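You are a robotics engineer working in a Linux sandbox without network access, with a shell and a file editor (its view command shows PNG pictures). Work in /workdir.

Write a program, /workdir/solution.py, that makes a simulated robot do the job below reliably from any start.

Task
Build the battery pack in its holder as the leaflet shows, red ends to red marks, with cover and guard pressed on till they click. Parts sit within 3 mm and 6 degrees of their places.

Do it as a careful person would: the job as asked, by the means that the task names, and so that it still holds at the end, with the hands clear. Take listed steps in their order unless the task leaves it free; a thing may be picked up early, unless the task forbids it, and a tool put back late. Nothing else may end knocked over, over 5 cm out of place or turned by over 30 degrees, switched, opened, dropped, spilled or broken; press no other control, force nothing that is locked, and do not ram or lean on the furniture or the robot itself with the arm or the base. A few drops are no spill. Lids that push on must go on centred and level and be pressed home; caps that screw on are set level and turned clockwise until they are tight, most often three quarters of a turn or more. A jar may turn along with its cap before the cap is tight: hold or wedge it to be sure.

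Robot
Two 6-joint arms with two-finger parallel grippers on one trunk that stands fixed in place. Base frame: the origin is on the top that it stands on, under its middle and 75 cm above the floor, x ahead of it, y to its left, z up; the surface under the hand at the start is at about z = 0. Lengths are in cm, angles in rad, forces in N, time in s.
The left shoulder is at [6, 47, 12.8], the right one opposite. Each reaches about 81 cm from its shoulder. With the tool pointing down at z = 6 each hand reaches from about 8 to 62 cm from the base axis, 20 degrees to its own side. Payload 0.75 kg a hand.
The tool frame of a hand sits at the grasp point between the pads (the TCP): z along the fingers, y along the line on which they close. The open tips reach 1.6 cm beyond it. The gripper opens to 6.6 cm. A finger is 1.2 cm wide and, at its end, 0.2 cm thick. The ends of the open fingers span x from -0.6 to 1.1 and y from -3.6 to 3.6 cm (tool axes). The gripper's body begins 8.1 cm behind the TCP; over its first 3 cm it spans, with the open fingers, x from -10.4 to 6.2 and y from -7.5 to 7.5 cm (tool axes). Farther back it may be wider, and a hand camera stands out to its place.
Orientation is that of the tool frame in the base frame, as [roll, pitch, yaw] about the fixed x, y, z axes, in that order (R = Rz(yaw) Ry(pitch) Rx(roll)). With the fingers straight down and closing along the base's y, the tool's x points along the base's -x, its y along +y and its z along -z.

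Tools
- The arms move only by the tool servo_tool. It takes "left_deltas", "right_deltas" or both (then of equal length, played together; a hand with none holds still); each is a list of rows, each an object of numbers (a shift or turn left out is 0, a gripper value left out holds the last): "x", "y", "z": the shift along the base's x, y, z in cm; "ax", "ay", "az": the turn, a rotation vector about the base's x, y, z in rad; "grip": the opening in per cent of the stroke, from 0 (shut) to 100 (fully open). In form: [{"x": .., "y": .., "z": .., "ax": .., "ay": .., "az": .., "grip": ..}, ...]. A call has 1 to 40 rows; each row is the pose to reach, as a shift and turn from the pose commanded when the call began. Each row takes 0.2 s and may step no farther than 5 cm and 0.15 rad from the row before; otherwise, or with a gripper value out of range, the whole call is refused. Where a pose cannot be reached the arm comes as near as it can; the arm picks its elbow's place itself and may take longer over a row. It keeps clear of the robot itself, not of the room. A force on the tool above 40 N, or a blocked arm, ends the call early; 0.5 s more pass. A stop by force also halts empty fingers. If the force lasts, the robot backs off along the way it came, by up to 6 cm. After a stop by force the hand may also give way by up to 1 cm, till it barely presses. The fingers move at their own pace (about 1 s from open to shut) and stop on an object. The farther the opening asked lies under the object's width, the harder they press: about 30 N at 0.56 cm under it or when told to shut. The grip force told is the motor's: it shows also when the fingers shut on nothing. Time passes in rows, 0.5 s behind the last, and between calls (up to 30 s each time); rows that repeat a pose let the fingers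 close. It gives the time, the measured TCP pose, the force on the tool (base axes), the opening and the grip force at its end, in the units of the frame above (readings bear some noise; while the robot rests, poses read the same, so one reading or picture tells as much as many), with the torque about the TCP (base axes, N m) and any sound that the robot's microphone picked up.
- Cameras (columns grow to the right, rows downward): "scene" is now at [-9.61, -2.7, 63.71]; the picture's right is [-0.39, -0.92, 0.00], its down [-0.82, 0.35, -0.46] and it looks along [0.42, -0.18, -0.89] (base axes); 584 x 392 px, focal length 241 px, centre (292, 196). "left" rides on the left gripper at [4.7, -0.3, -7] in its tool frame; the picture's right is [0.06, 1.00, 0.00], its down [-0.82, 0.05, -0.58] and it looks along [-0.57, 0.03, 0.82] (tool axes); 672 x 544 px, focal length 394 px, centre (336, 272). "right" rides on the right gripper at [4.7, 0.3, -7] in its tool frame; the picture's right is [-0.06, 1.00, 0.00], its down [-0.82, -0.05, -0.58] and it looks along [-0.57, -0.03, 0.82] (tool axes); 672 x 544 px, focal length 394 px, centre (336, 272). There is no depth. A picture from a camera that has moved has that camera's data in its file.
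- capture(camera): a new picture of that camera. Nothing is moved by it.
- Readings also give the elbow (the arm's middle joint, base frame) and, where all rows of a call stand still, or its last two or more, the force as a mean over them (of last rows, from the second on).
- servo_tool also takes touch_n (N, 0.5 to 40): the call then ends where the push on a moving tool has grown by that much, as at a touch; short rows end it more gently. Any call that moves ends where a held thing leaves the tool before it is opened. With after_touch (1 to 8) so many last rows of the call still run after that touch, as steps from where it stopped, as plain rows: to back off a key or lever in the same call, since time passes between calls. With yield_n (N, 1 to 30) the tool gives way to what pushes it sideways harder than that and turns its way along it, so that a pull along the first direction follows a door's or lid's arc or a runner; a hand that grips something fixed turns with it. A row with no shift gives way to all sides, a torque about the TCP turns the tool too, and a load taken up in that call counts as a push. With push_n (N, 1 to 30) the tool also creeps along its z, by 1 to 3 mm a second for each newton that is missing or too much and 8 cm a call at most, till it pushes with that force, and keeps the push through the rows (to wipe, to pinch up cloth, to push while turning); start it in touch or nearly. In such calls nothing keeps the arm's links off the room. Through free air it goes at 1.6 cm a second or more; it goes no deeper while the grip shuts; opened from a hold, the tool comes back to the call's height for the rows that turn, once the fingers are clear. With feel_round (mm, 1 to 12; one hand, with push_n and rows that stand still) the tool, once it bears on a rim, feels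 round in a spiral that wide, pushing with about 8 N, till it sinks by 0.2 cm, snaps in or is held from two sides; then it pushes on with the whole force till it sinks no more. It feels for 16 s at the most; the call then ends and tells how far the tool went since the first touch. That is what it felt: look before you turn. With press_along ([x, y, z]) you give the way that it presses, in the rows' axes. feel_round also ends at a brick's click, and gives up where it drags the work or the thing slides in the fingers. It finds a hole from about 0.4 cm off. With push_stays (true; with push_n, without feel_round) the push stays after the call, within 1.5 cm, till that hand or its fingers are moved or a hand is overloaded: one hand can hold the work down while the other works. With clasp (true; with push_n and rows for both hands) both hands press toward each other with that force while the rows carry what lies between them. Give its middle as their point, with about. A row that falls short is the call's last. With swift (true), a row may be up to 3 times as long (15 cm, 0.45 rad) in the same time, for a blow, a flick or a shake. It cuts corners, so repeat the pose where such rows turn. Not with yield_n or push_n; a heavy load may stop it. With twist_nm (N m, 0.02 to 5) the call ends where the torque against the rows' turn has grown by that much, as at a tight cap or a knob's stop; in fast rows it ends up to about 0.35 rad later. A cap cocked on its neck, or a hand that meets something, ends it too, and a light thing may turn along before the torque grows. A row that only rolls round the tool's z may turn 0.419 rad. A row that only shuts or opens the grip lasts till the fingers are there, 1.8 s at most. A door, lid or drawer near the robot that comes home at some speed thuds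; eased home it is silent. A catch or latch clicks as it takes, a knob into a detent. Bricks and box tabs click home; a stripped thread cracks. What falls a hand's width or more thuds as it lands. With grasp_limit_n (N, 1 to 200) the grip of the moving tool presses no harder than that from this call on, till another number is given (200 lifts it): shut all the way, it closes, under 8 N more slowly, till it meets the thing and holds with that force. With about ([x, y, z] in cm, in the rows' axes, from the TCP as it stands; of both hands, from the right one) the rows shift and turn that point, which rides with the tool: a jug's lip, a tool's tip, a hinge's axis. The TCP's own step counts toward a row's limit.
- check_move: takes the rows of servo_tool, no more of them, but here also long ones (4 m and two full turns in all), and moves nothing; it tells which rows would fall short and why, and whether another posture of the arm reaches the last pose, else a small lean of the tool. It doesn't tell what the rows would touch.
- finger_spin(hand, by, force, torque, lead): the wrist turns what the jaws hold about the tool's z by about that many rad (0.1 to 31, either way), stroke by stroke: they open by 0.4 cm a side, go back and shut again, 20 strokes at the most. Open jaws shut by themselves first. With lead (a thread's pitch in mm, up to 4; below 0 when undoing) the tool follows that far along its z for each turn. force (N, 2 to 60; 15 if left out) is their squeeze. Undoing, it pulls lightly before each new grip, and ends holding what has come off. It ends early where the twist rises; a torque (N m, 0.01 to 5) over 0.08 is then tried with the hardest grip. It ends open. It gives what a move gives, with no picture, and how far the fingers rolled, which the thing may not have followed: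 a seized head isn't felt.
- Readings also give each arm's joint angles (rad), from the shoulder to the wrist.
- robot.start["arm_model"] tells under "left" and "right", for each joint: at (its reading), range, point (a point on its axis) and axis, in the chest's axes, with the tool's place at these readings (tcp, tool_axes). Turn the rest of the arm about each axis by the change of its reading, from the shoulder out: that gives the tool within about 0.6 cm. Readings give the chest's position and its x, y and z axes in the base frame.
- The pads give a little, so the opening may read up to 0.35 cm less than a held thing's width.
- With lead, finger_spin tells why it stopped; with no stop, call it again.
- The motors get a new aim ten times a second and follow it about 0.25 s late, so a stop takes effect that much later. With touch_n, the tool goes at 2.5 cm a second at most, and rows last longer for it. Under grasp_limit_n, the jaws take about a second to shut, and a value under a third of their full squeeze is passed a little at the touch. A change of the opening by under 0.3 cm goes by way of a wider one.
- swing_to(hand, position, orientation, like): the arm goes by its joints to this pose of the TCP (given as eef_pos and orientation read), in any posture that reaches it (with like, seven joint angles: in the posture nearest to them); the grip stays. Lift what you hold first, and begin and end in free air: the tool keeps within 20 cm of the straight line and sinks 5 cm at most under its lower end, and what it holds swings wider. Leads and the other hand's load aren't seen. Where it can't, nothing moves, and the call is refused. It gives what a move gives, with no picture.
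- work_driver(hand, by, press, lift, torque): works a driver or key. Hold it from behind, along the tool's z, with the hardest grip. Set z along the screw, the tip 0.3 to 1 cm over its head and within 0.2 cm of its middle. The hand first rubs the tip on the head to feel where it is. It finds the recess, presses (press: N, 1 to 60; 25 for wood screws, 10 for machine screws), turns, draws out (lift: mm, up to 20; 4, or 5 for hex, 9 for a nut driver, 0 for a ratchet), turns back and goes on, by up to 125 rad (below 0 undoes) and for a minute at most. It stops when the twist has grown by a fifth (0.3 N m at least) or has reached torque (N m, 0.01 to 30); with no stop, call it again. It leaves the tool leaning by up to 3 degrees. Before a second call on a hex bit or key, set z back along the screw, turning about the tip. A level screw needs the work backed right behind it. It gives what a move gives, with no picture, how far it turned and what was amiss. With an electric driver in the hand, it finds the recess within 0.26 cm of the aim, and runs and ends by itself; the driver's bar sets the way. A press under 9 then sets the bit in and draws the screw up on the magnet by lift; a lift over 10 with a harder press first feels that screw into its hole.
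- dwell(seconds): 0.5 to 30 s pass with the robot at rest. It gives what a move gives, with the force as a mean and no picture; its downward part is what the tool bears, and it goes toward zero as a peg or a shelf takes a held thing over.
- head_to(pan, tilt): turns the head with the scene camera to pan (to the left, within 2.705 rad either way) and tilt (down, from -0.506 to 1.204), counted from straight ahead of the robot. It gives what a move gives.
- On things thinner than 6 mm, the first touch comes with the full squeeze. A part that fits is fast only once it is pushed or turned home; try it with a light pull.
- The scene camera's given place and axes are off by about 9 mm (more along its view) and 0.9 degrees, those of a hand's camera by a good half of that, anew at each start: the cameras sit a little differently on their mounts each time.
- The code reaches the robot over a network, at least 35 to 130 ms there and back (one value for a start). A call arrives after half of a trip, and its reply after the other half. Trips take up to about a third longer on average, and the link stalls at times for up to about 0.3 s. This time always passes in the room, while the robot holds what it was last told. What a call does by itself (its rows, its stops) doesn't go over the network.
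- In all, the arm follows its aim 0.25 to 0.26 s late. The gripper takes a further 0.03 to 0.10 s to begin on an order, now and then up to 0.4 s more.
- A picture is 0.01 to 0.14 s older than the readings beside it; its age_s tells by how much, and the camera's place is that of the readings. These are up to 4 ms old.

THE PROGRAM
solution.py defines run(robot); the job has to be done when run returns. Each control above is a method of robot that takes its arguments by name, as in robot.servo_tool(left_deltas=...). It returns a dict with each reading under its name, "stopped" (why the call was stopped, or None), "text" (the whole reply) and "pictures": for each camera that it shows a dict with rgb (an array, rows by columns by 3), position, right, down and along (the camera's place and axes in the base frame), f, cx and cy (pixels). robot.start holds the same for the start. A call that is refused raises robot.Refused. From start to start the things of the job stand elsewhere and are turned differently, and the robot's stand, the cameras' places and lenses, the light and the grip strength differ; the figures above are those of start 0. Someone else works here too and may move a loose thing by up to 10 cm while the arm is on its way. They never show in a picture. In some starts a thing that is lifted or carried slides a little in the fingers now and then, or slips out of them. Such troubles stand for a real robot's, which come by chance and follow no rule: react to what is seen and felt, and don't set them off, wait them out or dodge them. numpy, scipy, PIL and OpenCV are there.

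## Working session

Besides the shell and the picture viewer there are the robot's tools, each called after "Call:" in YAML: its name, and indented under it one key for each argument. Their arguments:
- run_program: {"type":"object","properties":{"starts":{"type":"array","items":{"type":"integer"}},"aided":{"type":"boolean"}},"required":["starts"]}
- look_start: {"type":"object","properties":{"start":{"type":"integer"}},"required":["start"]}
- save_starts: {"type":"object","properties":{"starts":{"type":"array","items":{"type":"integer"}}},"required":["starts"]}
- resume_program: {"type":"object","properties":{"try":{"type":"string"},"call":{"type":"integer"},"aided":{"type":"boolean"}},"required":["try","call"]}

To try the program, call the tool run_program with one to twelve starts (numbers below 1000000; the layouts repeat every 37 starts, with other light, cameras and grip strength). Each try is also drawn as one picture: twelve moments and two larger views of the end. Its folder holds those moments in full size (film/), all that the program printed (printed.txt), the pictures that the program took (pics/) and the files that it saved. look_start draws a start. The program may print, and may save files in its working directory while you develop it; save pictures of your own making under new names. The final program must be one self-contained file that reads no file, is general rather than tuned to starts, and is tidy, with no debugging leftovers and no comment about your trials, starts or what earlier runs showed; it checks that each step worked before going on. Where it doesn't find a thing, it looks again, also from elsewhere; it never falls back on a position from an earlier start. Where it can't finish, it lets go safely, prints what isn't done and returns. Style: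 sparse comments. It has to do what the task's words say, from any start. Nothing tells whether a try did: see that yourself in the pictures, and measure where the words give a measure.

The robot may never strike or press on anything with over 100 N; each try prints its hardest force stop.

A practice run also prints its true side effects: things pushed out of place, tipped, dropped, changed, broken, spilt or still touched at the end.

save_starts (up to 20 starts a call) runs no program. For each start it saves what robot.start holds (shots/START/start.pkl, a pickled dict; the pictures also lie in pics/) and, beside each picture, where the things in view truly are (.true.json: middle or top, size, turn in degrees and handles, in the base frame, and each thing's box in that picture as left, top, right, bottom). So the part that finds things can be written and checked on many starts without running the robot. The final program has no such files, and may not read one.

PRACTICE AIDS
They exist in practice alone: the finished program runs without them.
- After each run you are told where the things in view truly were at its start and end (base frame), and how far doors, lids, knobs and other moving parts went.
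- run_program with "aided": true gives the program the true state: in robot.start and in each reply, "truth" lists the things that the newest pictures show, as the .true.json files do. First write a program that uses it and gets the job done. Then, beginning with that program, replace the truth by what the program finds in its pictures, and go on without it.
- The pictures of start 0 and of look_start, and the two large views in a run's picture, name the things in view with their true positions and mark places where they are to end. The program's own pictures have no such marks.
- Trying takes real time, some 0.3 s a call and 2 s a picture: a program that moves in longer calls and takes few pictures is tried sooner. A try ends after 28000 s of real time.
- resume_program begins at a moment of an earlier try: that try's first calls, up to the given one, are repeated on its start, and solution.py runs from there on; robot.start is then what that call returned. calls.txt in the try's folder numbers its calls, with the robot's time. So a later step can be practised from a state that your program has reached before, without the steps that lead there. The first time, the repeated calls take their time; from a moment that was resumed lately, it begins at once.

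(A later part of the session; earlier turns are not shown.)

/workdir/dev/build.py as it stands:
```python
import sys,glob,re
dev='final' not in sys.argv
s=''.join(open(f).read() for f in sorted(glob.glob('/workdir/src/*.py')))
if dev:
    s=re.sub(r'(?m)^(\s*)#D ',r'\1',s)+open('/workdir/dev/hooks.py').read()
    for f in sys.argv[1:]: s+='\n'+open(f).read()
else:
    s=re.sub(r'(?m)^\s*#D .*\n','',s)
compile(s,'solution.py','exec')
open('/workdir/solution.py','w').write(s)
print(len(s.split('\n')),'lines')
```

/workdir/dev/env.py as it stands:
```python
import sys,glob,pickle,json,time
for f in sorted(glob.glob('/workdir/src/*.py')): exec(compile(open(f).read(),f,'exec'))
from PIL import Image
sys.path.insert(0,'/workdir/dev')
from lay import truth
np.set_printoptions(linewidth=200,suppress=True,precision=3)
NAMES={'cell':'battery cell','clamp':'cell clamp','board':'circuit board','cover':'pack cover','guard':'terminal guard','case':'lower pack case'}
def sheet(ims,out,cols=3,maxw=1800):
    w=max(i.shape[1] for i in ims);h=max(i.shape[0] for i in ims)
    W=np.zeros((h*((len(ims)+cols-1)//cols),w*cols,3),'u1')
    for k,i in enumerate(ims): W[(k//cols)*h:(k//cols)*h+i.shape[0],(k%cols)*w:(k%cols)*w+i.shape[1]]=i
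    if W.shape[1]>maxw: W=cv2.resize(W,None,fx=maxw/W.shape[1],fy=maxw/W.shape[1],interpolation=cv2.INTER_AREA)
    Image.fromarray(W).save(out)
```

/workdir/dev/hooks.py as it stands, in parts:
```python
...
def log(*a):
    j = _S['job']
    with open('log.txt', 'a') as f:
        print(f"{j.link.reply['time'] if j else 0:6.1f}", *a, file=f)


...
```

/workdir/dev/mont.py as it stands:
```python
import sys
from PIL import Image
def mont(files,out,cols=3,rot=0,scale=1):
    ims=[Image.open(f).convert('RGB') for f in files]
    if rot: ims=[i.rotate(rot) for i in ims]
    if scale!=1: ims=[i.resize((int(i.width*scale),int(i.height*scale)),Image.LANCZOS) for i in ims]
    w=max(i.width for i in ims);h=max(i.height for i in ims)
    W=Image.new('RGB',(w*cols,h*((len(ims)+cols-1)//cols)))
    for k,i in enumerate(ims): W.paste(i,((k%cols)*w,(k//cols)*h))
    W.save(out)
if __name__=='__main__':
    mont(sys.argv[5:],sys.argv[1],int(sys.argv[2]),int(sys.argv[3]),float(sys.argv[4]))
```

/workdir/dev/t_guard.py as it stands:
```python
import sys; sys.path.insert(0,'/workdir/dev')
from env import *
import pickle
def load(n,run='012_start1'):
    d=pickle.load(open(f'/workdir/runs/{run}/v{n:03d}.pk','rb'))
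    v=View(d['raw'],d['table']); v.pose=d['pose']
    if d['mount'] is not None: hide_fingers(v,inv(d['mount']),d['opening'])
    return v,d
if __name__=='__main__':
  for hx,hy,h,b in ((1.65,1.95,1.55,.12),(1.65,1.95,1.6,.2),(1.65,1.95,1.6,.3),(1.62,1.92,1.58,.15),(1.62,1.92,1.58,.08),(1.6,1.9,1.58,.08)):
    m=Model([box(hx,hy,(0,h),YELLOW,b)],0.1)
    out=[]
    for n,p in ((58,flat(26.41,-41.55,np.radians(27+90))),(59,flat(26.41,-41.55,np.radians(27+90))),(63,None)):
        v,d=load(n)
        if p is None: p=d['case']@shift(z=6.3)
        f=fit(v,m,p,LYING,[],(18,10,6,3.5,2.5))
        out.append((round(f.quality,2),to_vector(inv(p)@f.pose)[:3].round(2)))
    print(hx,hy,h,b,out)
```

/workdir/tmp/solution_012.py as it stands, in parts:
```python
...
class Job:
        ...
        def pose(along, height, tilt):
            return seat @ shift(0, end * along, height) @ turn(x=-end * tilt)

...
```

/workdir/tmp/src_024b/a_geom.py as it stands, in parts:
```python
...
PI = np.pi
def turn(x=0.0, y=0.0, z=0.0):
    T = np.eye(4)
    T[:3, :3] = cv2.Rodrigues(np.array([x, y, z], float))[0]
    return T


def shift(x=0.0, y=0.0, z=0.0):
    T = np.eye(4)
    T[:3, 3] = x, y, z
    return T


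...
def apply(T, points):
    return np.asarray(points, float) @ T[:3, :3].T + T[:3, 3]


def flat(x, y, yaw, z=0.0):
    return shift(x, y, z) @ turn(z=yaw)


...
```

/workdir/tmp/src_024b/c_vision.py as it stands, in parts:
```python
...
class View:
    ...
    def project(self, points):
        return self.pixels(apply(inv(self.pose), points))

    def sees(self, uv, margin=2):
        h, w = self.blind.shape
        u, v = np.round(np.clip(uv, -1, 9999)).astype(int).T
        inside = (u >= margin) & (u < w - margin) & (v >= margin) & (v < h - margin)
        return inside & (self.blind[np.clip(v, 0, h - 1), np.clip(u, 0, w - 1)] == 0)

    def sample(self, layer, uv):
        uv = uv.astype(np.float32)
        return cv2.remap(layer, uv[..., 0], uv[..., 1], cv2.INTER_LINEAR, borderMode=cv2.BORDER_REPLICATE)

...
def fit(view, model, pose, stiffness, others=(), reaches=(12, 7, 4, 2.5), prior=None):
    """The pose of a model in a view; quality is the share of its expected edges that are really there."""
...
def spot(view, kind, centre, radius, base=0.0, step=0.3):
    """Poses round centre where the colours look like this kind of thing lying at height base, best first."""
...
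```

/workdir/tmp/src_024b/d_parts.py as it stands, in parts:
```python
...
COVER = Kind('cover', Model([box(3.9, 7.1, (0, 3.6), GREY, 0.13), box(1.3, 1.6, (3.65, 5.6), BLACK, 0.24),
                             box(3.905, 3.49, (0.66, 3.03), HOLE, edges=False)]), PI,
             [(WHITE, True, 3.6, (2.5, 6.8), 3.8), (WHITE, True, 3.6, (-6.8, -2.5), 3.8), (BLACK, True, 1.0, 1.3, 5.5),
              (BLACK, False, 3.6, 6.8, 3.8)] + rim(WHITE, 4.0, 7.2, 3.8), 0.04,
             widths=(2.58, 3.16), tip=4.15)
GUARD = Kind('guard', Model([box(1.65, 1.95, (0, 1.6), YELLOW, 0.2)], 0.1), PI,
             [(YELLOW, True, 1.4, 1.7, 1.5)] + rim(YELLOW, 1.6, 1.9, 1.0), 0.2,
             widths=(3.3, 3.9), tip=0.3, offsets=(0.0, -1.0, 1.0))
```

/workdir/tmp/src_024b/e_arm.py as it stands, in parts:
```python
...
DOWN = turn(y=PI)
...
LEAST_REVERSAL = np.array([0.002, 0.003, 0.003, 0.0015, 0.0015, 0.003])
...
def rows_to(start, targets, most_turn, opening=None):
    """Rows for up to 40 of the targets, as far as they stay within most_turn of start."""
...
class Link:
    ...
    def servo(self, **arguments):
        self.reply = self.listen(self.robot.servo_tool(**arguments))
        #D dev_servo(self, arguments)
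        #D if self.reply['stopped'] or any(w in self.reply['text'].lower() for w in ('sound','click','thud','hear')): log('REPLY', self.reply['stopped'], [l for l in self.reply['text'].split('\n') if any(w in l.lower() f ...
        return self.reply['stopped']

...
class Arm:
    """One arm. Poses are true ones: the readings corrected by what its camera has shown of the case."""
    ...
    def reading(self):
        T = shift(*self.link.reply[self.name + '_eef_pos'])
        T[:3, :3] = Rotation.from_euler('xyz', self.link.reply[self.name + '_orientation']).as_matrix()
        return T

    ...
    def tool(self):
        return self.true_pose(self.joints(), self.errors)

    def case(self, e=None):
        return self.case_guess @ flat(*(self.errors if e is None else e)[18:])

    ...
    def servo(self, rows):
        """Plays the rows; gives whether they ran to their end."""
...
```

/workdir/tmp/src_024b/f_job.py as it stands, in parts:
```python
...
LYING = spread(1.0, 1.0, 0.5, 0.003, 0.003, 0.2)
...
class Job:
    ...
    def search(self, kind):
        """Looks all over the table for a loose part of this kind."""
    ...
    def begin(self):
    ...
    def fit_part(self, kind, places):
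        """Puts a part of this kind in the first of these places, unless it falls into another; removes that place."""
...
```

View /workdir/tmp/m.png

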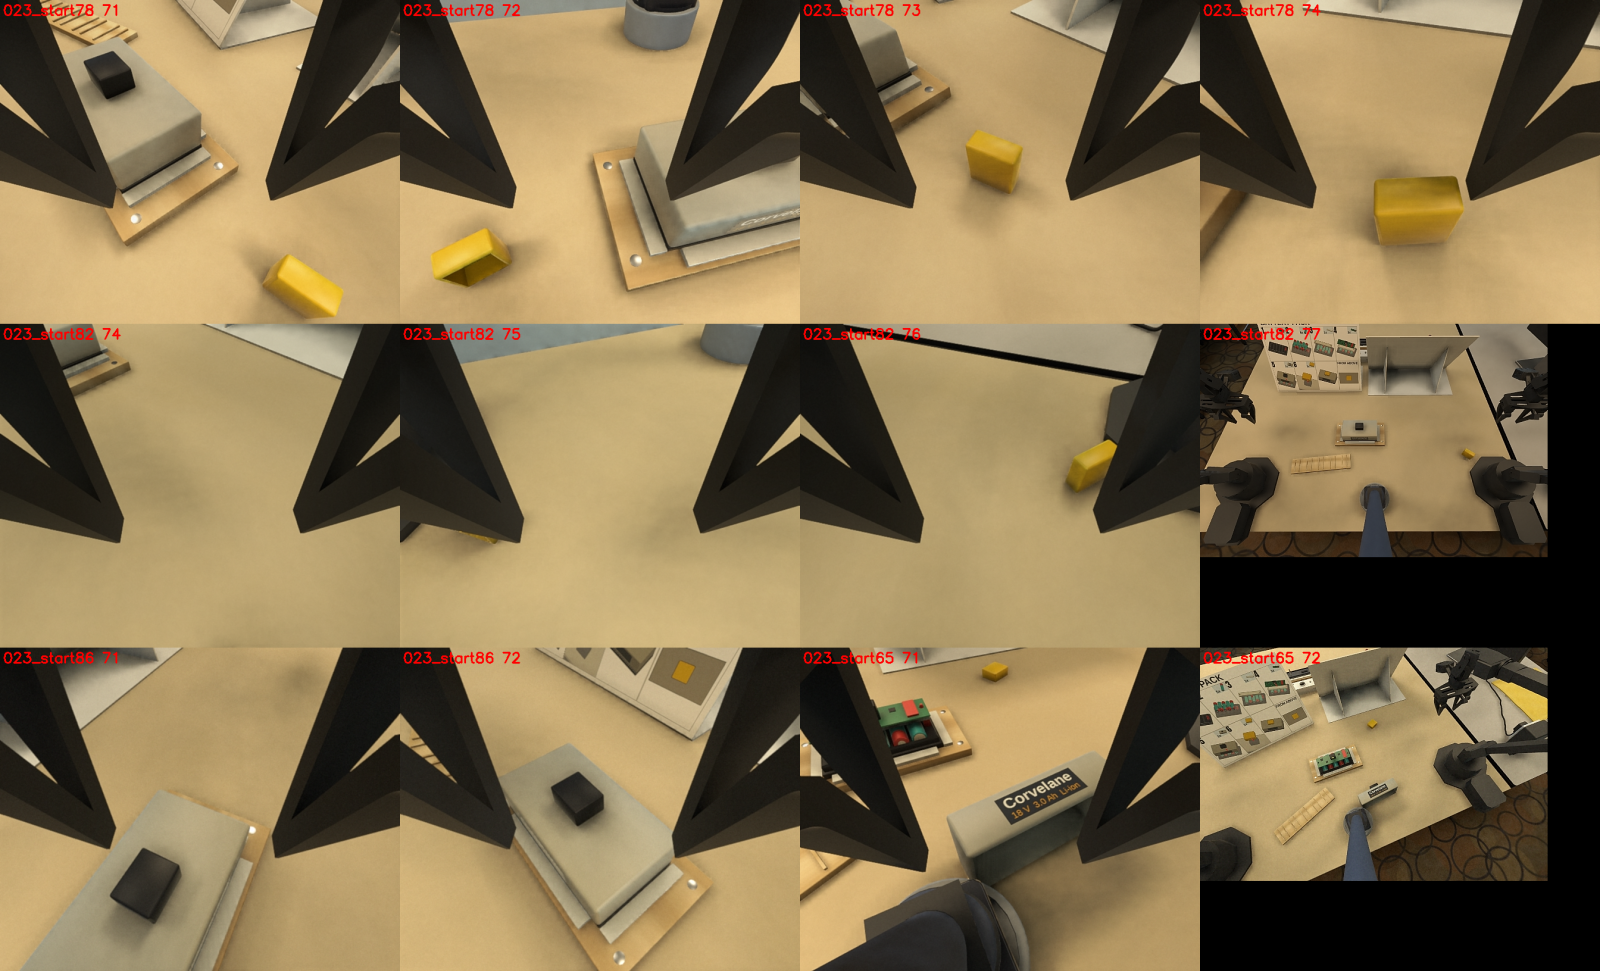

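```bash
cd /workdir; cat > dev/x_quick.py <<'E'
_move = Arm.move
_D = {'done': {}, 'rng': None}


def _drop_move(self, path, opening=None, least=LEAST_REVERSAL):
    if _D['rng'] is None:
        _D['rng'] = np.random.default_rng(int(abs(self.reading()[0, 3]) * 1e4))
    part = self.load
    if part is not None and len(path) > 4 and _D['done'].get(part.kind.name, 0) < 2:
        _D['done'][part.kind.name] = _D['done'].get(part.kind.name, 0) + 1
        n = int(_D['rng'].integers(1, len(path) + 1))
        _move(self, path[:n], opening, least)
        log('INJECT', part.kind.name, n, len(path), (self.tool() @ part.held)[:3, 3], 'case', self.case()[:2, 3])
        self.link.servo(**{self.name + '_deltas': rows_to(DOWN, [DOWN] * 2, 1, part.width + 0.8)})
        self.link.servo(**{self.name + '_deltas': rows_to(DOWN, [DOWN] * 4, 1, 0)})
        return _move(self, path[n:n + 1] or path[-1:], opening, least)
    return _move(self, path, opening, least)


def _build(self):
    self.begin()
    for kind, height in ((COVER, 2.0), (GUARD, 6.3)):
        self.fit_part(kind, [flat(0, 0, PI * (self.red_votes[-1] > 0), height)])


Arm.move = _drop_move
Job.build = _build
E
python3 dev/build.py dev/x_quick.py
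```

```text
1544 lines
```

Call:
run_program:
  starts: [92,93,94,95,96,97,98,99]
  aided: true

```text
start 92: the program ran to its end; ended at 378 s after 298 calls; force stops 0; side effects: none; picture: runs/026_start92/film.png
truly, at the start (base frame, cm): battery cell middle [21.2, 32.2, 1.7], turned -76.0 degrees; battery cell middle [22.3, 27.8, 1.7], turned -76.0 degrees; battery cell middle [23.4, 23.3, 1.7], turned -76.0 degrees; battery cell middle [24.5, 18.8, 1.7], turned -76.0 degrees; battery cell middle [25.5, 14.3, 1.7], turned -76.0 degrees; cell clamp middle [34.1, 15.5, 0.5], turned 93.0 degrees; circuit board middle [13.1, -21.7, 1.0], turned -167.0 degrees; pack cover middle [34.4, -32.7, 2.8], turned -77.0 degrees; terminal guard middle [16.8, -37.0, 0.8], turned -58.0 degrees; lower pack case middle [27.0, -4.0, 3.3], turned -90.0 degrees; cell cradle middle [23.4, 23.4, 0.6], turned -76.0 degrees; battery pack leaflet middle [56.2, 19.0, 13.3], turned -89.0 degrees; stereo camera leaflet middle [59.1, -28.0, 13.3], turned 90.0 degrees
truly, at the end (base frame, cm): battery cell middle [21.2, 32.2, 1.7], turned -76.0 degrees; battery cell middle [22.3, 27.8, 1.7], turned -76.0 degrees; battery cell middle [23.4, 23.3, 1.7], turned -76.0 degrees; battery cell middle [24.5, 18.8, 1.7], turned -76.0 degrees; battery cell middle [25.5, 14.3, 1.7], turned -76.0 degrees; cell clamp middle [34.1, 15.5, 0.5], turned 93.0 degrees; circuit board middle [13.0, -21.9, 1.0], turned -167.0 degrees; pack cover middle [27.0, -4.0, 4.8], turned 90.0 degrees; terminal guard middle [27.0, -4.0, 7.1], turned 89.0 degrees; cell cradle middle [23.4, 23.4, 0.6], turned -76.0 degrees; stereo camera leaflet middle [59.1, -28.0, 13.3], turned 90.0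 degrees; battery pack leaflet middle [56.2, 19.0, 13.3], turned -89.0 degrees

start 93: the program ran to its end; ended at 1733 s after 1719 calls; force stops 0; side effects: none; picture: runs/026_start93/film.png
truly, at the start (base frame, cm): battery cell middle [14.8, 34.4, 1.7], turned -120.0 degrees; battery cell middle [12.6, 30.4, 1.7], turned -120.0 degrees; battery cell middle [10.3, 26.4, 1.7], turned -120.0 degrees; battery cell middle [8.0, 22.4, 1.7], turned -120.0 degrees; battery cell middle [5.8, 18.4, 1.7], turned -120.0 degrees; cell clamp middle [24.3, 25.4, 0.5], turned -67.0 degrees; circuit board middle [12.1, -18.3, 1.0], turned -4.0 degrees; pack cover middle [30.3, -18.2, 2.8], turned -168.0 degrees; terminal guard middle [17.3, -32.3, 0.8], turned 98.0 degrees; lower pack case middle [22.0, 1.0, 3.3], turned -90.0 degrees; battery pack leaflet middle [46.3, 22.3, 13.3], turned -89.0 degrees; stereo camera leaflet middle [54.1, -23.0, 13.3], turned 90.0 degrees; cell cradle middle [10.3, 26.5, 0.6], turned -120.0 degrees
truly, at the end (base frame, cm): 
Not finished: the guard could not be put in. In place: cover.

start 94: the program ran to its end; ended at 315 s after 250 calls; force stops 0; side effects: none; picture: runs/026_start94/film.png
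truly, at the start (base frame, cm): battery cell middle [20.2, 34.0, 1.7], turned -123.0 degrees; battery cell middle [17.7, 30.2, 1.7], turned -123.0 degrees; battery cell middle [15.2, 26.3, 1.7], turned -123.0 degrees; battery cell middle [12.7, 22.4, 1.7], turned -123.0 degrees; battery cell middle [10.2, 18.6, 1.7], turned -123.0 degrees; cell clamp middle [29.4, 24.2, 0.5], turned -80.0 degrees; circuit board middle [32.4, -38.5, 1.0], turned -71.0 degrees; pack cover middle [32.4, -16.6, 2.8], turned -122.0 degrees; terminal guard middle [21.6, -33.9, 0.8], turned -45.0 degrees; battery pack leaflet middle [51.4, 24.3, 13.3], turned -104.0 degrees; lower pack case middle [22.0, 1.0, 3.3], turned -90.0 degrees; stereo camera leaflet middle [54.1, -23.0, 13.3], turned 90.0 degrees; cell cradle middle [15.2, 26.4, 0.6], turned -123.0 degrees; camera cover middle [72.5, -3.5, 2.2], turned 90.0 degrees
truly, at the end (base frame, cm): battery cell middle [20.2, 34.0, 1.7], turned -123.0 degrees; battery cell middle [17.7, 30.2, 1.7], turned -123.0 degrees; battery cell middle [15.2, 26.3, 1.7], turned -123.0 degrees; battery cell middle [12.7, 22.4, 1.7], turned -123.0 degrees; battery cell middle [10.2, 18.6, 1.7], turned -123.0 degrees; cell clamp middle [29.4, 24.2, 0.5], turned -80.0 degrees; circuit board middle [32.4, -38.5, 1.0], turned -71.0 degrees; pack cover middle [22.0, 1.0, 4.8], turned -90.0 degrees; terminal guard middle [22.0, 1.0, 7.1], turned -90.0 degrees; cell cradle middle [15.2, 26.4, 0.6], turned -123.0 degrees; battery pack leaflet middle [51.4, 24.3, 13.3], turned -104.0 degrees; stereo camera leaflet middle [54.1, -23.0, 13.3], turned 90.0 degrees

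start 95: the program ran to its end; ended at 1715 s after 1613 calls; force stops 0; side effects: none; picture: runs/026_start95/film.png
truly, at the start (base frame, cm): battery cell middle [25.6, 32.6, 1.7], turned -57.0 degrees; battery cell middle [28.1, 28.7, 1.7], turned -57.0 degrees; battery cell middle [30.6, 24.9, 1.7], turned -57.0 degrees; battery cell middle [33.1, 21.0, 1.7], turned -57.0 degrees; battery cell middle [35.6, 17.2, 1.7], turned -57.0 degrees; cell clamp middle [38.0, -6.5, 0.5], turned -101.0 degrees; circuit board middle [21.2, -18.9, 1.0], turned 180.0 degrees; pack cover middle [34.0, -34.5, 2.8], turned -62.0 degrees; terminal guard middle [18.4, -35.1, 0.8], turned 136.0 degrees; lower pack case middle [27.0, -4.0, 3.3], turned -90.0 degrees; cell cradle middle [30.6, 24.9, 0.6], turned -57.0 degrees; battery pack leaflet middle [58.3, 22.6, 13.3], turned -103.0 degrees; stereo camera leaflet middle [59.1, -28.0, 13.3], turned 90.0 degrees
truly, at the end (base frame, cm): battery cell middle [25.6, 32.6, 1.7], turned -57.0 degrees; battery cell middle [28.1, 28.7, 1.7], turned -57.0 degrees; battery cell middle [30.6, 24.9, 1.7], turned -57.0 degrees; battery cell middle [33.1, 21.0, 1.7], turned -57.0 degrees; battery cell middle [35.6, 17.2, 1.7], turned -57.0 degrees; cell clamp middle [38.0, -6.5, 0.5], turned -101.0 degrees; circuit board middle [21.2, -18.9, 1.0], turned 180.0 degrees; pack cover middle [27.0, -4.0, 4.8], turned -90.0 degrees; terminal guard middle [32.3, -36.7, 0.8], turned -1.0 degrees; cell cradle middle [30.6, 24.9, 0.6], turned -57.0 degrees; stereo camera leaflet middle [59.1, -28.0, 13.3], turned 90.0 degrees; battery pack leaflet middle [58.3, 22.6, 13.3], turned -103.0 degrees
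Not finished: the guard could not be put in. In place: cover.

start 96: the program ran to its end; ended at 1635 s after 1657 calls; force stops 0; side effects: none; picture: runs/026_start96/film.png
truly, at the start (base frame, cm): battery cell middle [11.8, 27.6, 1.7], turned -72.0 degrees; battery cell middle [13.2, 23.2, 1.7], turned -72.0 degrees; battery cell middle [14.6, 18.8, 1.7], turned -72.0 degrees; battery cell middle [16.0, 14.5, 1.7], turned -72.0 degrees; battery cell middle [17.4, 10.1, 1.7], turned -72.0 degrees; cell clamp middle [37.8, 30.3, 0.5], turned 133.0 degrees; circuit board middle [10.3, -8.0, 1.0], turned -104.0 degrees; pack cover middle [27.2, -34.1, 2.8], turned 31.0 degrees; terminal guard middle [5.5, -24.1, 0.8], turned 14.0 degrees; lower pack case middle [27.0, -4.0, 3.3], turned -90.0 degrees; cell cradle middle [14.6, 18.9, 0.6], turned -72.0 degrees; battery pack leaflet middle [58.6, 21.7, 13.3], turned -91.0 degrees; stereo camera leaflet middle [59.1, -28.0, 13.3], turned 90.0 degrees
truly, at the end (base frame, cm): battery cell middle [11.8, 27.6, 1.7], turned -72.0 degrees; battery cell middle [13.2, 23.2, 1.7], turned -72.0 degrees; battery cell middle [14.6, 18.8, 1.7], turned -72.0 degrees; battery cell middle [16.0, 14.5, 1.7], turned -72.0 degrees; battery cell middle [17.4, 10.1, 1.7], turned -72.0 degrees; cell clamp middle [37.8, 30.3, 0.5], turned 133.0 degrees; circuit board middle [10.3, -8.0, 1.0], turned -104.0 degrees; pack cover middle [27.0, -4.0, 4.8], turned -90.0 degrees; terminal guard middle [30.8, -30.9, 0.8], turned 89.0 degrees; cell cradle middle [14.6, 18.9, 0.6], turned -72.0 degrees; stereo camera leaflet middle [59.1, -28.0, 13.3], turned 90.0 degrees; battery pack leaflet middle [58.6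, 21.7, 13.3], turned -91.0 degrees
Not finished: the guard could not be put in. In place: cover.

start 97: the program ran to its end; ended at 1570 s after 1645 calls; force stops 0; side effects: none; picture: runs/026_start97/film.png
truly, at the start (base frame, cm): battery cell middle [9.2, 31.4, 1.7], turned -75.0 degrees; battery cell middle [10.4, 26.9, 1.7], turned -75.0 degrees; battery cell middle [11.6, 22.5, 1.7], turned -75.0 degrees; battery cell middle [12.7, 18.0, 1.7], turned -75.0 degrees; battery cell middle [13.9, 13.6, 1.7], turned -75.0 degrees; cell clamp middle [31.3, 27.1, 0.5], turned -144.0 degrees; circuit board middle [8.6, -31.9, 1.0], turned 110.0 degrees; pack cover middle [34.9, -48.1, 2.8], turned -23.0 degrees; terminal guard middle [39.7, -19.0, 0.8], turned -101.0 degrees; battery pack leaflet middle [55.2, 19.6, 13.3], turned -87.0 degrees; lower pack case middle [27.0, -4.0, 3.3], turned -90.0 degrees; cell cradle middle [11.6, 22.6, 0.6], turned -75.0 degrees; stereo camera leaflet middle [59.1, -28.0, 13.3], turned 90.0 degrees
truly, at the end (base frame, cm): 
Not finished: the guard could not be put in. In place: cover.

start 98: the program ran to its end; ended at 943 s after 499 calls; force stops 0; side effects: none; picture: runs/026_start98/film.png
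truly, at the start (base frame, cm): battery cell middle [26.0, 40.2, 1.7], turned -115.0 degrees; battery cell middle [24.0, 36.1, 1.7], turned -115.0 degrees; battery cell middle [22.0, 31.9, 1.7], turned -115.0 degrees; battery cell middle [20.1, 27.7, 1.7], turned -115.0 degrees; battery cell middle [18.1, 23.6, 1.7], turned -115.0 degrees; cell clamp middle [36.4, 33.1, 0.5], turned -94.0 degrees; circuit board middle [10.9, -21.4, 1.0], turned -12.0 degrees; pack cover middle [32.1, -29.5, 2.8], turned -102.0 degrees; terminal guard middle [38.9, -0.7, 0.8], turned 117.0 degrees; cell cradle middle [22.1, 32.0, 0.6], turned -115.0 degrees; battery pack leaflet middle [53.1, 29.6, 13.3], turned -89.0 degrees; stereo camera leaflet middle [59.1, -18.0, 13.3], turned 90.0 degrees
truly, at the end (base frame, cm): battery cell middle [26.0, 40.2, 1.7], turned -115.0 degrees; battery cell middle [24.0, 36.1, 1.7], turned -115.0 degrees; battery cell middle [22.0, 31.9, 1.7], turned -115.0 degrees; battery cell middle [20.1, 27.7, 1.7], turned -115.0 degrees; battery cell middle [18.1, 23.6, 1.7], turned -115.0 degrees; cell clamp middle [36.4, 33.1, 0.5], turned -94.0 degrees; circuit board middle [10.9, -21.4, 1.0], turned -12.0 degrees; pack cover middle [27.0, 6.0, 4.8], turned -90.0 degrees; terminal guard middle [48.8, -6.5, 1.0], turned -85.0 degrees; cell cradle middle [22.1, 32.0, 0.6], turned -115.0 degrees; desktop computer plug middle [8.8, -71.0, 7.5], turned 90.0 degrees; battery pack leaflet middle [53.1, 29.6, 13.3], turned -89.0 degrees; lower pack case middle [27.0, 6.0, 3.3], turned -90.0 degrees
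Not finished: no loose guard is to be seen. In place: cover.

start 99: the program ran to its end; ended at 406 s after 292 calls; force stops 0; side effects: none; picture: runs/026_start99/film.png
truly, at the start (base frame, cm): battery cell middle [14.1, 34.8, 1.7], turned -66.0 degrees; battery cell middle [16.0, 30.6, 1.7], turned -66.0 degrees; battery cell middle [17.9, 26.4, 1.7], turned -66.0 degrees; battery cell middle [19.8, 22.3, 1.7], turned -66.0 degrees; battery cell middle [21.7, 18.1, 1.7], turned -66.0 degrees; cell clamp middle [23.7, 44.8, 0.5], turned 30.0 degrees; circuit board middle [23.3, -15.9, 1.0], turned 17.0 degrees; pack cover middle [9.1, -18.7, 2.8], turned -80.0 degrees; terminal guard middle [30.6, -34.7, 0.8], turned 13.0 degrees; lower pack case middle [22.0, 1.0, 3.3], turned -90.0 degrees; battery pack leaflet middle [53.0, 23.7, 13.3], turned -86.0 degrees; cell cradle middle [17.8, 26.5, 0.6], turned -66.0 degrees; stereo camera leaflet middle [54.1, -23.0, 13.3], turned 90.0 degrees
truly, at the end (base frame, cm): battery cell middle [14.1, 34.8, 1.7], turned -66.0 degrees; battery cell middle [16.0, 30.6, 1.7], turned -66.0 degrees; battery cell middle [17.9, 26.4, 1.7], turned -66.0 degrees; battery cell middle [19.8, 22.3, 1.7], turned -66.0 degrees; battery cell middle [21.7, 18.1, 1.7], turned -66.0 degrees; cell clamp middle [23.7, 44.8, 0.5], turned 30.0 degrees; circuit board middle [23.3, -16.0, 1.0], turned 17.0 degrees; pack cover middle [22.0, 1.0, 4.8], turned -90.0 degrees; terminal guard middle [22.0, 1.0, 7.1], turned -90.0 degrees; cell cradle middle [17.8, 26.5, 0.6], turned -66.0 degrees; battery pack leaflet middle [53.0, 23.7, 13.3], turned -86.0 degrees; stereo camera leaflet middle [54.1, -23.0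, 13.3], turned 90.0 degrees
```

```bash
cd /workdir; for s in 92 93 94 95 96 97 98 99; do echo == $s; grep -E "INJECT|entered|DONE" runs/026_start$s/log.txt | cut -c1-110 | head -9; done
python3 - <<'E'
import glob,re,sys
sys.path.insert(0,'/workdir/dev')
from mont import mont
fs=[]
for s in (93,95,96,97,98):
    g=sorted(glob.glob(f'/workdir/runs/026_start{s}/f*_locate_guard.jpg'))
    fs+= [g[-1]] if s!=98 else [g[-1]]
    h=sorted(glob.glob(f'/workdir/runs/026_start{s}/f*_peek_guard.jpg'))
    fs+=h[-1:]
mont(fs,'/workdir/tmp/m.png',4,0,0.55)
E
```

```text
== 92
 108.9 INJECT cover 11 15 [ 28.63 -11.05   7.56] case [26.28 -3.67]
 141.9 INJECT cover 19 34 [26.22 -8.19  9.57] case [26.28 -3.67]
 205.1 entered cover [-0.02  0.06  0.04 -0.5  -0.66 -0.17] [-0.3  2.1 11.9]
 210.1 DONE cover
 229.4 INJECT guard 7 16 [ 20.67 -22.71   8.26] case [26.28 -3.68]
 258.7 INJECT guard 7 13 [ 23.22 -14.41   9.87] case [26.28 -3.68]
 338.1 entered guard [ 0.12  0.08  1.13  0.7  -0.63  0.13] [-0.6 -0.6 13.2]
 364.2 entered guard [-0.01 -0.01 -0.14  0.35 -0.01 -0.44] [0.7 2.1 7.2]
 369.0 DONE guard
== 93
 113.3 INJECT cover 14 17 [23.81 -1.77  8.67] case [22.71  0.97]
 142.8 INJECT cover 2 7 [23.99 -2.98  8.18] case [22.71  0.97]
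 190.1 entered cover [-0.06  0.01  0.11  0.82 -0.2  -0.11] [-0.7  0.8  7.6]
 196.0 DONE cover
 214.9 INJECT guard 1 16 [ 17.87 -32.18   4.38] case [22.71  0.97]
 242.3 INJECT guard 1 16 [ 17.79 -32.35   4.64] case [22.71  0.97]
 289.4 entered guard [-0.04  0.    1.16  0.92 -0.37  0.13] [-1.4 -2.   7.9]
 306.8 entered guard [ 0.02  0.14  1.15  0.96 -0.03 -0.23] [ 2.2  6.1 13.7]
 327.4 entered guard [ 0.09  0.07  1.11  0.98  0.46 -0.1 ] [ 0.8  1.4 13.3]
== 94
 103.9 INJECT cover 1 40 [ 32.46 -16.95   3.69] case [22.21  0.81]
 133.9 INJECT cover 2 13 [ 31.96 -16.84   6.66] case [22.21  0.81]
 182.9 entered cover [-0.01  0.11  0.07 -0.52 -0.28 -0.11] [0.7 2.5 5.1]
 187.4 DONE cover
 206.4 INJECT guard 5 17 [ 21.67 -25.02   6.46] case [22.21  0.81]
 239.2 INJECT guard 22 29 [21.98 -5.05  9.3 ] case [22.21  0.81]
 301.1 entered guard [-0.   -0.04 -0.14  0.76  0.06  0.08] [-4.2 -5.8  5.1]
 306.0 DONE guard
== 95
 110.6 INJECT cover 7 16 [ 30.64 -21.98   8.1 ] case [25.89 -3.24]
 140.1 INJECT cover 12 12 [26.05 -3.5   7.76] case [25.89 -3.24]
 190.6 entered cover [ 0.04  0.05  0.02  0.13 -0.77 -0.1 ] [ 0.8  2.8 11.1]
 195.3 DONE cover
 217.3 INJECT guard 22 26 [25.12 -7.22  9.24] case [25.89 -3.24]
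 250.2 INJECT guard 3 31 [25.35 -6.78 10.33] case [25.89 -3.24]
 298.0 entered guard [0.08 0.06 1.12 0.28 0.51 0.17] [ 2.6  5.4 14. ]
 316.4 entered guard [ 0.01  0.08  1.13  0.82  0.51 -0.01] [ 1.7  4.7 15.8]
 339.1 entered guard [-0.01  0.1   1.14 -0.05 -0.5  -0.04] [-0.4  0.9 10.7]
== 96
 103.7 INJECT cover 18 25 [ 26.31 -11.93   8.47] case [25.73 -3.32]
 135.7 INJECT cover 3 10 [ 29.64 -11.56   8.66] case [25.73 -3.32]
 185.7 entered cover [ 0.03  0.03  0.02  0.76 -0.31 -0.07] [-1.2  0.   9.8]
 190.4 DONE cover
 209.8 INJECT guard 14 21 [18.95 -9.74  9.52] case [25.73 -3.32]
 267.4 INJECT guard 11 13 [24.73 -5.09  9.34] case [25.73 -3.32]
 333.0 entered guard [ 0.01  0.11  1.05  0.09 -0.32 -0.6 ] [ 0.2 -0.6  8.3]
 350.4 entered guard [ 0.07  0.1   1.07  0.1  -0.6  -0.1 ] [1.6 1.9 9.1]
 372.0 entered guard [-0.    0.08  1.08 -0.18 -0.32 -0.04] [0.4 1.  8.8]
== 97
 105.0 INJECT cover 10 21 [ 30.95 -29.43   6.98] case [26.7  -4.42]
 132.3 INJECT cover 4 13 [ 30.14 -23.89   8.15] case [26.7  -4.42]
 186.4 entered cover [-0.01  0.08  0.09 -0.09 -0.65 -0.13] [-0.3  1.2  5.9]
 191.1 DONE cover
 214.1 INJECT guard 22 38 [ 31.88 -10.87  10.2 ] case [26.71 -4.4 ]
 241.2 INJECT guard 5 31 [ 33.2  -18.69  10.24] case [26.71 -4.4 ]
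 289.5 entered guard [ 0.04  0.04  1.1   0.4  -0.04  0.14] [0.8 0.6 9. ]
 303.8 entered guard [-0.02  0.07  1.1   0.11 -0.79  0.09] [ 0.2  0.4 10.8]
 325.9 entered guard [ 0.11  0.04  1.07  0.55 -0.04  0.04] [ 1.7  4.2 14.1]
== 98
 109.9 INJECT cover 22 33 [29.01 -6.45  9.15] case [26.8   6.42]
 157.2 INJECT cover 39 49 [26.57  1.44  9.24] case [26.8   6.42]
 223.3 entered cover [ 0.06 -0.09  0.04 -0.69  0.67 -0.08] [ 0.3 -1.1  5.9]
 228.3 DONE cover
 245.0 INJECT guard 6 10 [31.97  1.84 10.92] case [26.08  5.72]
== 99
 108.2 INJECT cover 3 13 [ 10.28 -16.82   7.28] case [21.82  1.02]
 140.4 INJECT cover 4 13 [ 11.58 -14.86   8.95] case [21.82  1.02]
 226.6 entered cover [ 0.09  0.04  0.06  0.27 -0.24 -0.01] [0.  2.1 2.1]
 232.4 DONE cover
 254.1 INJECT guard 15 20 [24.19 -7.07  9.57] case [21.82  1.02]
 320.2 INJECT guard 8 29 [ 18.3  -10.13  10.02] case [21.82  1.02]
 393.6 entered guard [-0.06  0.03 -0.03  0.35 -0.69  0.12] [1.9 2.7 3.3]
 399.3 DONE guard
```

View /workdir/tmp/m.png

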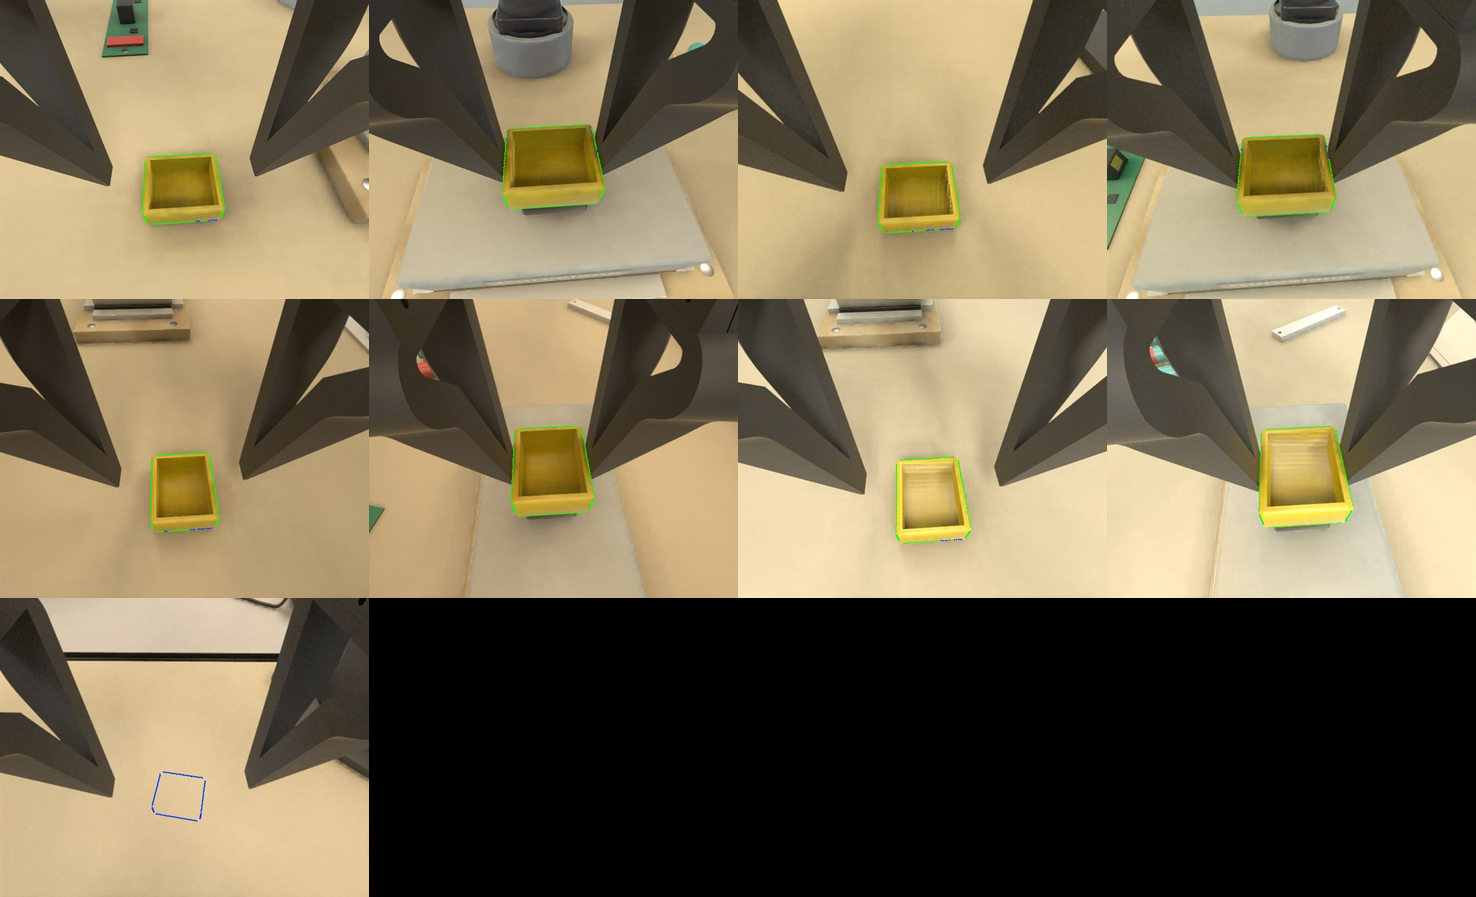

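```bash
cd /workdir; cat > dev/t_hollow.py <<'E'
import sys; sys.path.insert(0,'/workdir/dev')
from t_guard import *
import re,os
from multiprocessing import Pool
def one(a):
    run,n,x,y,z,label=a
    v,d=load(n,run)
    ps=spot(v,GUARD,(x,y),3,z,0.2)[:1]
    if not ps: return None
    f=max((fit(v,GUARD.model,ps[0]@turn(z=t),LYING,[],(18,10,6,3.5,2.5)) for t in (0,PI/2)),key=lambda f:f.quality)
    if f.quality<0.55: return None
    P=f.pose@shift(z=1.6)@turn(x=PI)
    prof=[]
    for inset in np.arange(0.05,0.7,0.05):
        X,Y=1.65-inset,1.95-inset
        t=np.linspace(-1,1,9)
        pts=np.vstack([np.c_[t,np.full(9,s*Y),np.zeros(9)] for s in (-1,1)]+[np.c_[np.full(9,s*X),1.3*t,np.zeros(9)] for s in (-1,1)])
        uv=v.project(apply(P,pts))
        val=v.sample(v.relative,uv[None])[0]; val[~v.sees(uv)]=np.nan
        prof.append(val)
    return run,n,label,f.quality,np.array(prof)
jobs=[]
for dd in sorted(glob.glob('/workdir/runs/02[0-6]_*')):
    run=os.path.basename(dd)
    if not os.path.exists(dd+'/log.txt'): continue
    inj=0;k=0
    for l in open(dd+'/log.txt'):
        if 'INJECT guard' in l: inj+=1
        m=re.search(r'locate guard q=([\d.]+) n=\d+ f(\d+)_\d+ at \[\s*([-\d.]+)\s+([-\d.]+)\s+([-\d.]+)',l)
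        if m and float(m[1])>0.55 and k<14:
            k+=1; jobs.append((run,int(m[2]),float(m[3]),float(m[4]),float(m[5]),inj))
if __name__=='__main__':
    with Pool(8) as p: R=[r for r in p.map(one,jobs) if r]
    pickle.dump(R,open('/workdir/tmp/hollow.pk','wb')); print(len(jobs),len(R))
E
nproc; time python3 dev/t_hollow.py
python3 - <<'E'
import pickle,numpy as np
np.set_printoptions(linewidth=200,suppress=True,precision=2)
R=pickle.load(open('/workdir/tmp/hollow.pk','rb'))
for name,sel in (('upright',[r for r in R if r[2]==0]),('flipped',[r for r in R if r[2]==2 and r[0] in ('026_start93','026_start95','026_start96','026_start97')])):
    P=np.array([r[4][...,0] for r in sel]); print(name,len(sel))
    rel=P/P[:,3:4]
    print(np.nanmedian(rel,axis=(0,2)))
    for a,b in ((3,7),(3,8),(2,7),(3,6),(4,7)):
        s=np.nanmedian(P[:,b]/P[:,a],axis=1); print(a,b,np.percentile(s,[0,2,10,50,90,98,100]))
E
```

```text
2
242 224
upright 142
[0.88 0.95 0.98 1.   1.   1.   1.01 1.01 1.01 1.01 1.01 1.01 1.01]
3 7 [0.96 0.99 1.   1.01 1.02 1.02 1.03]
3 8 [0.96 0.99 1.   1.01 1.02 1.03 1.03]
2 7 [0.98 1.   1.   1.02 1.05 1.06 1.06]
3 6 [0.97 0.99 1.   1.01 1.01 1.02 1.03]
4 7 [0.97 0.99 1.   1.   1.01 1.02 1.02]
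flipped 36
[0.89 0.96 0.99 1.   0.98 0.75 0.59 0.55 0.53 0.52 0.51 0.52 0.53]
3 7 [0.43 0.44 0.48 0.55 0.62 0.64 0.64]
3 8 [0.43 0.43 0.46 0.53 0.62 0.64 0.64]
2 7 [0.43 0.44 0.48 0.56 0.63 0.66 0.67]
3 6 [0.46 0.47 0.52 0.58 0.65 0.68 0.71]
4 7 [0.47 0.48 0.5  0.55 0.67 0.72 0.72]
real	0m15.732s
user	0m25.737s
sys	0m4.042s
```

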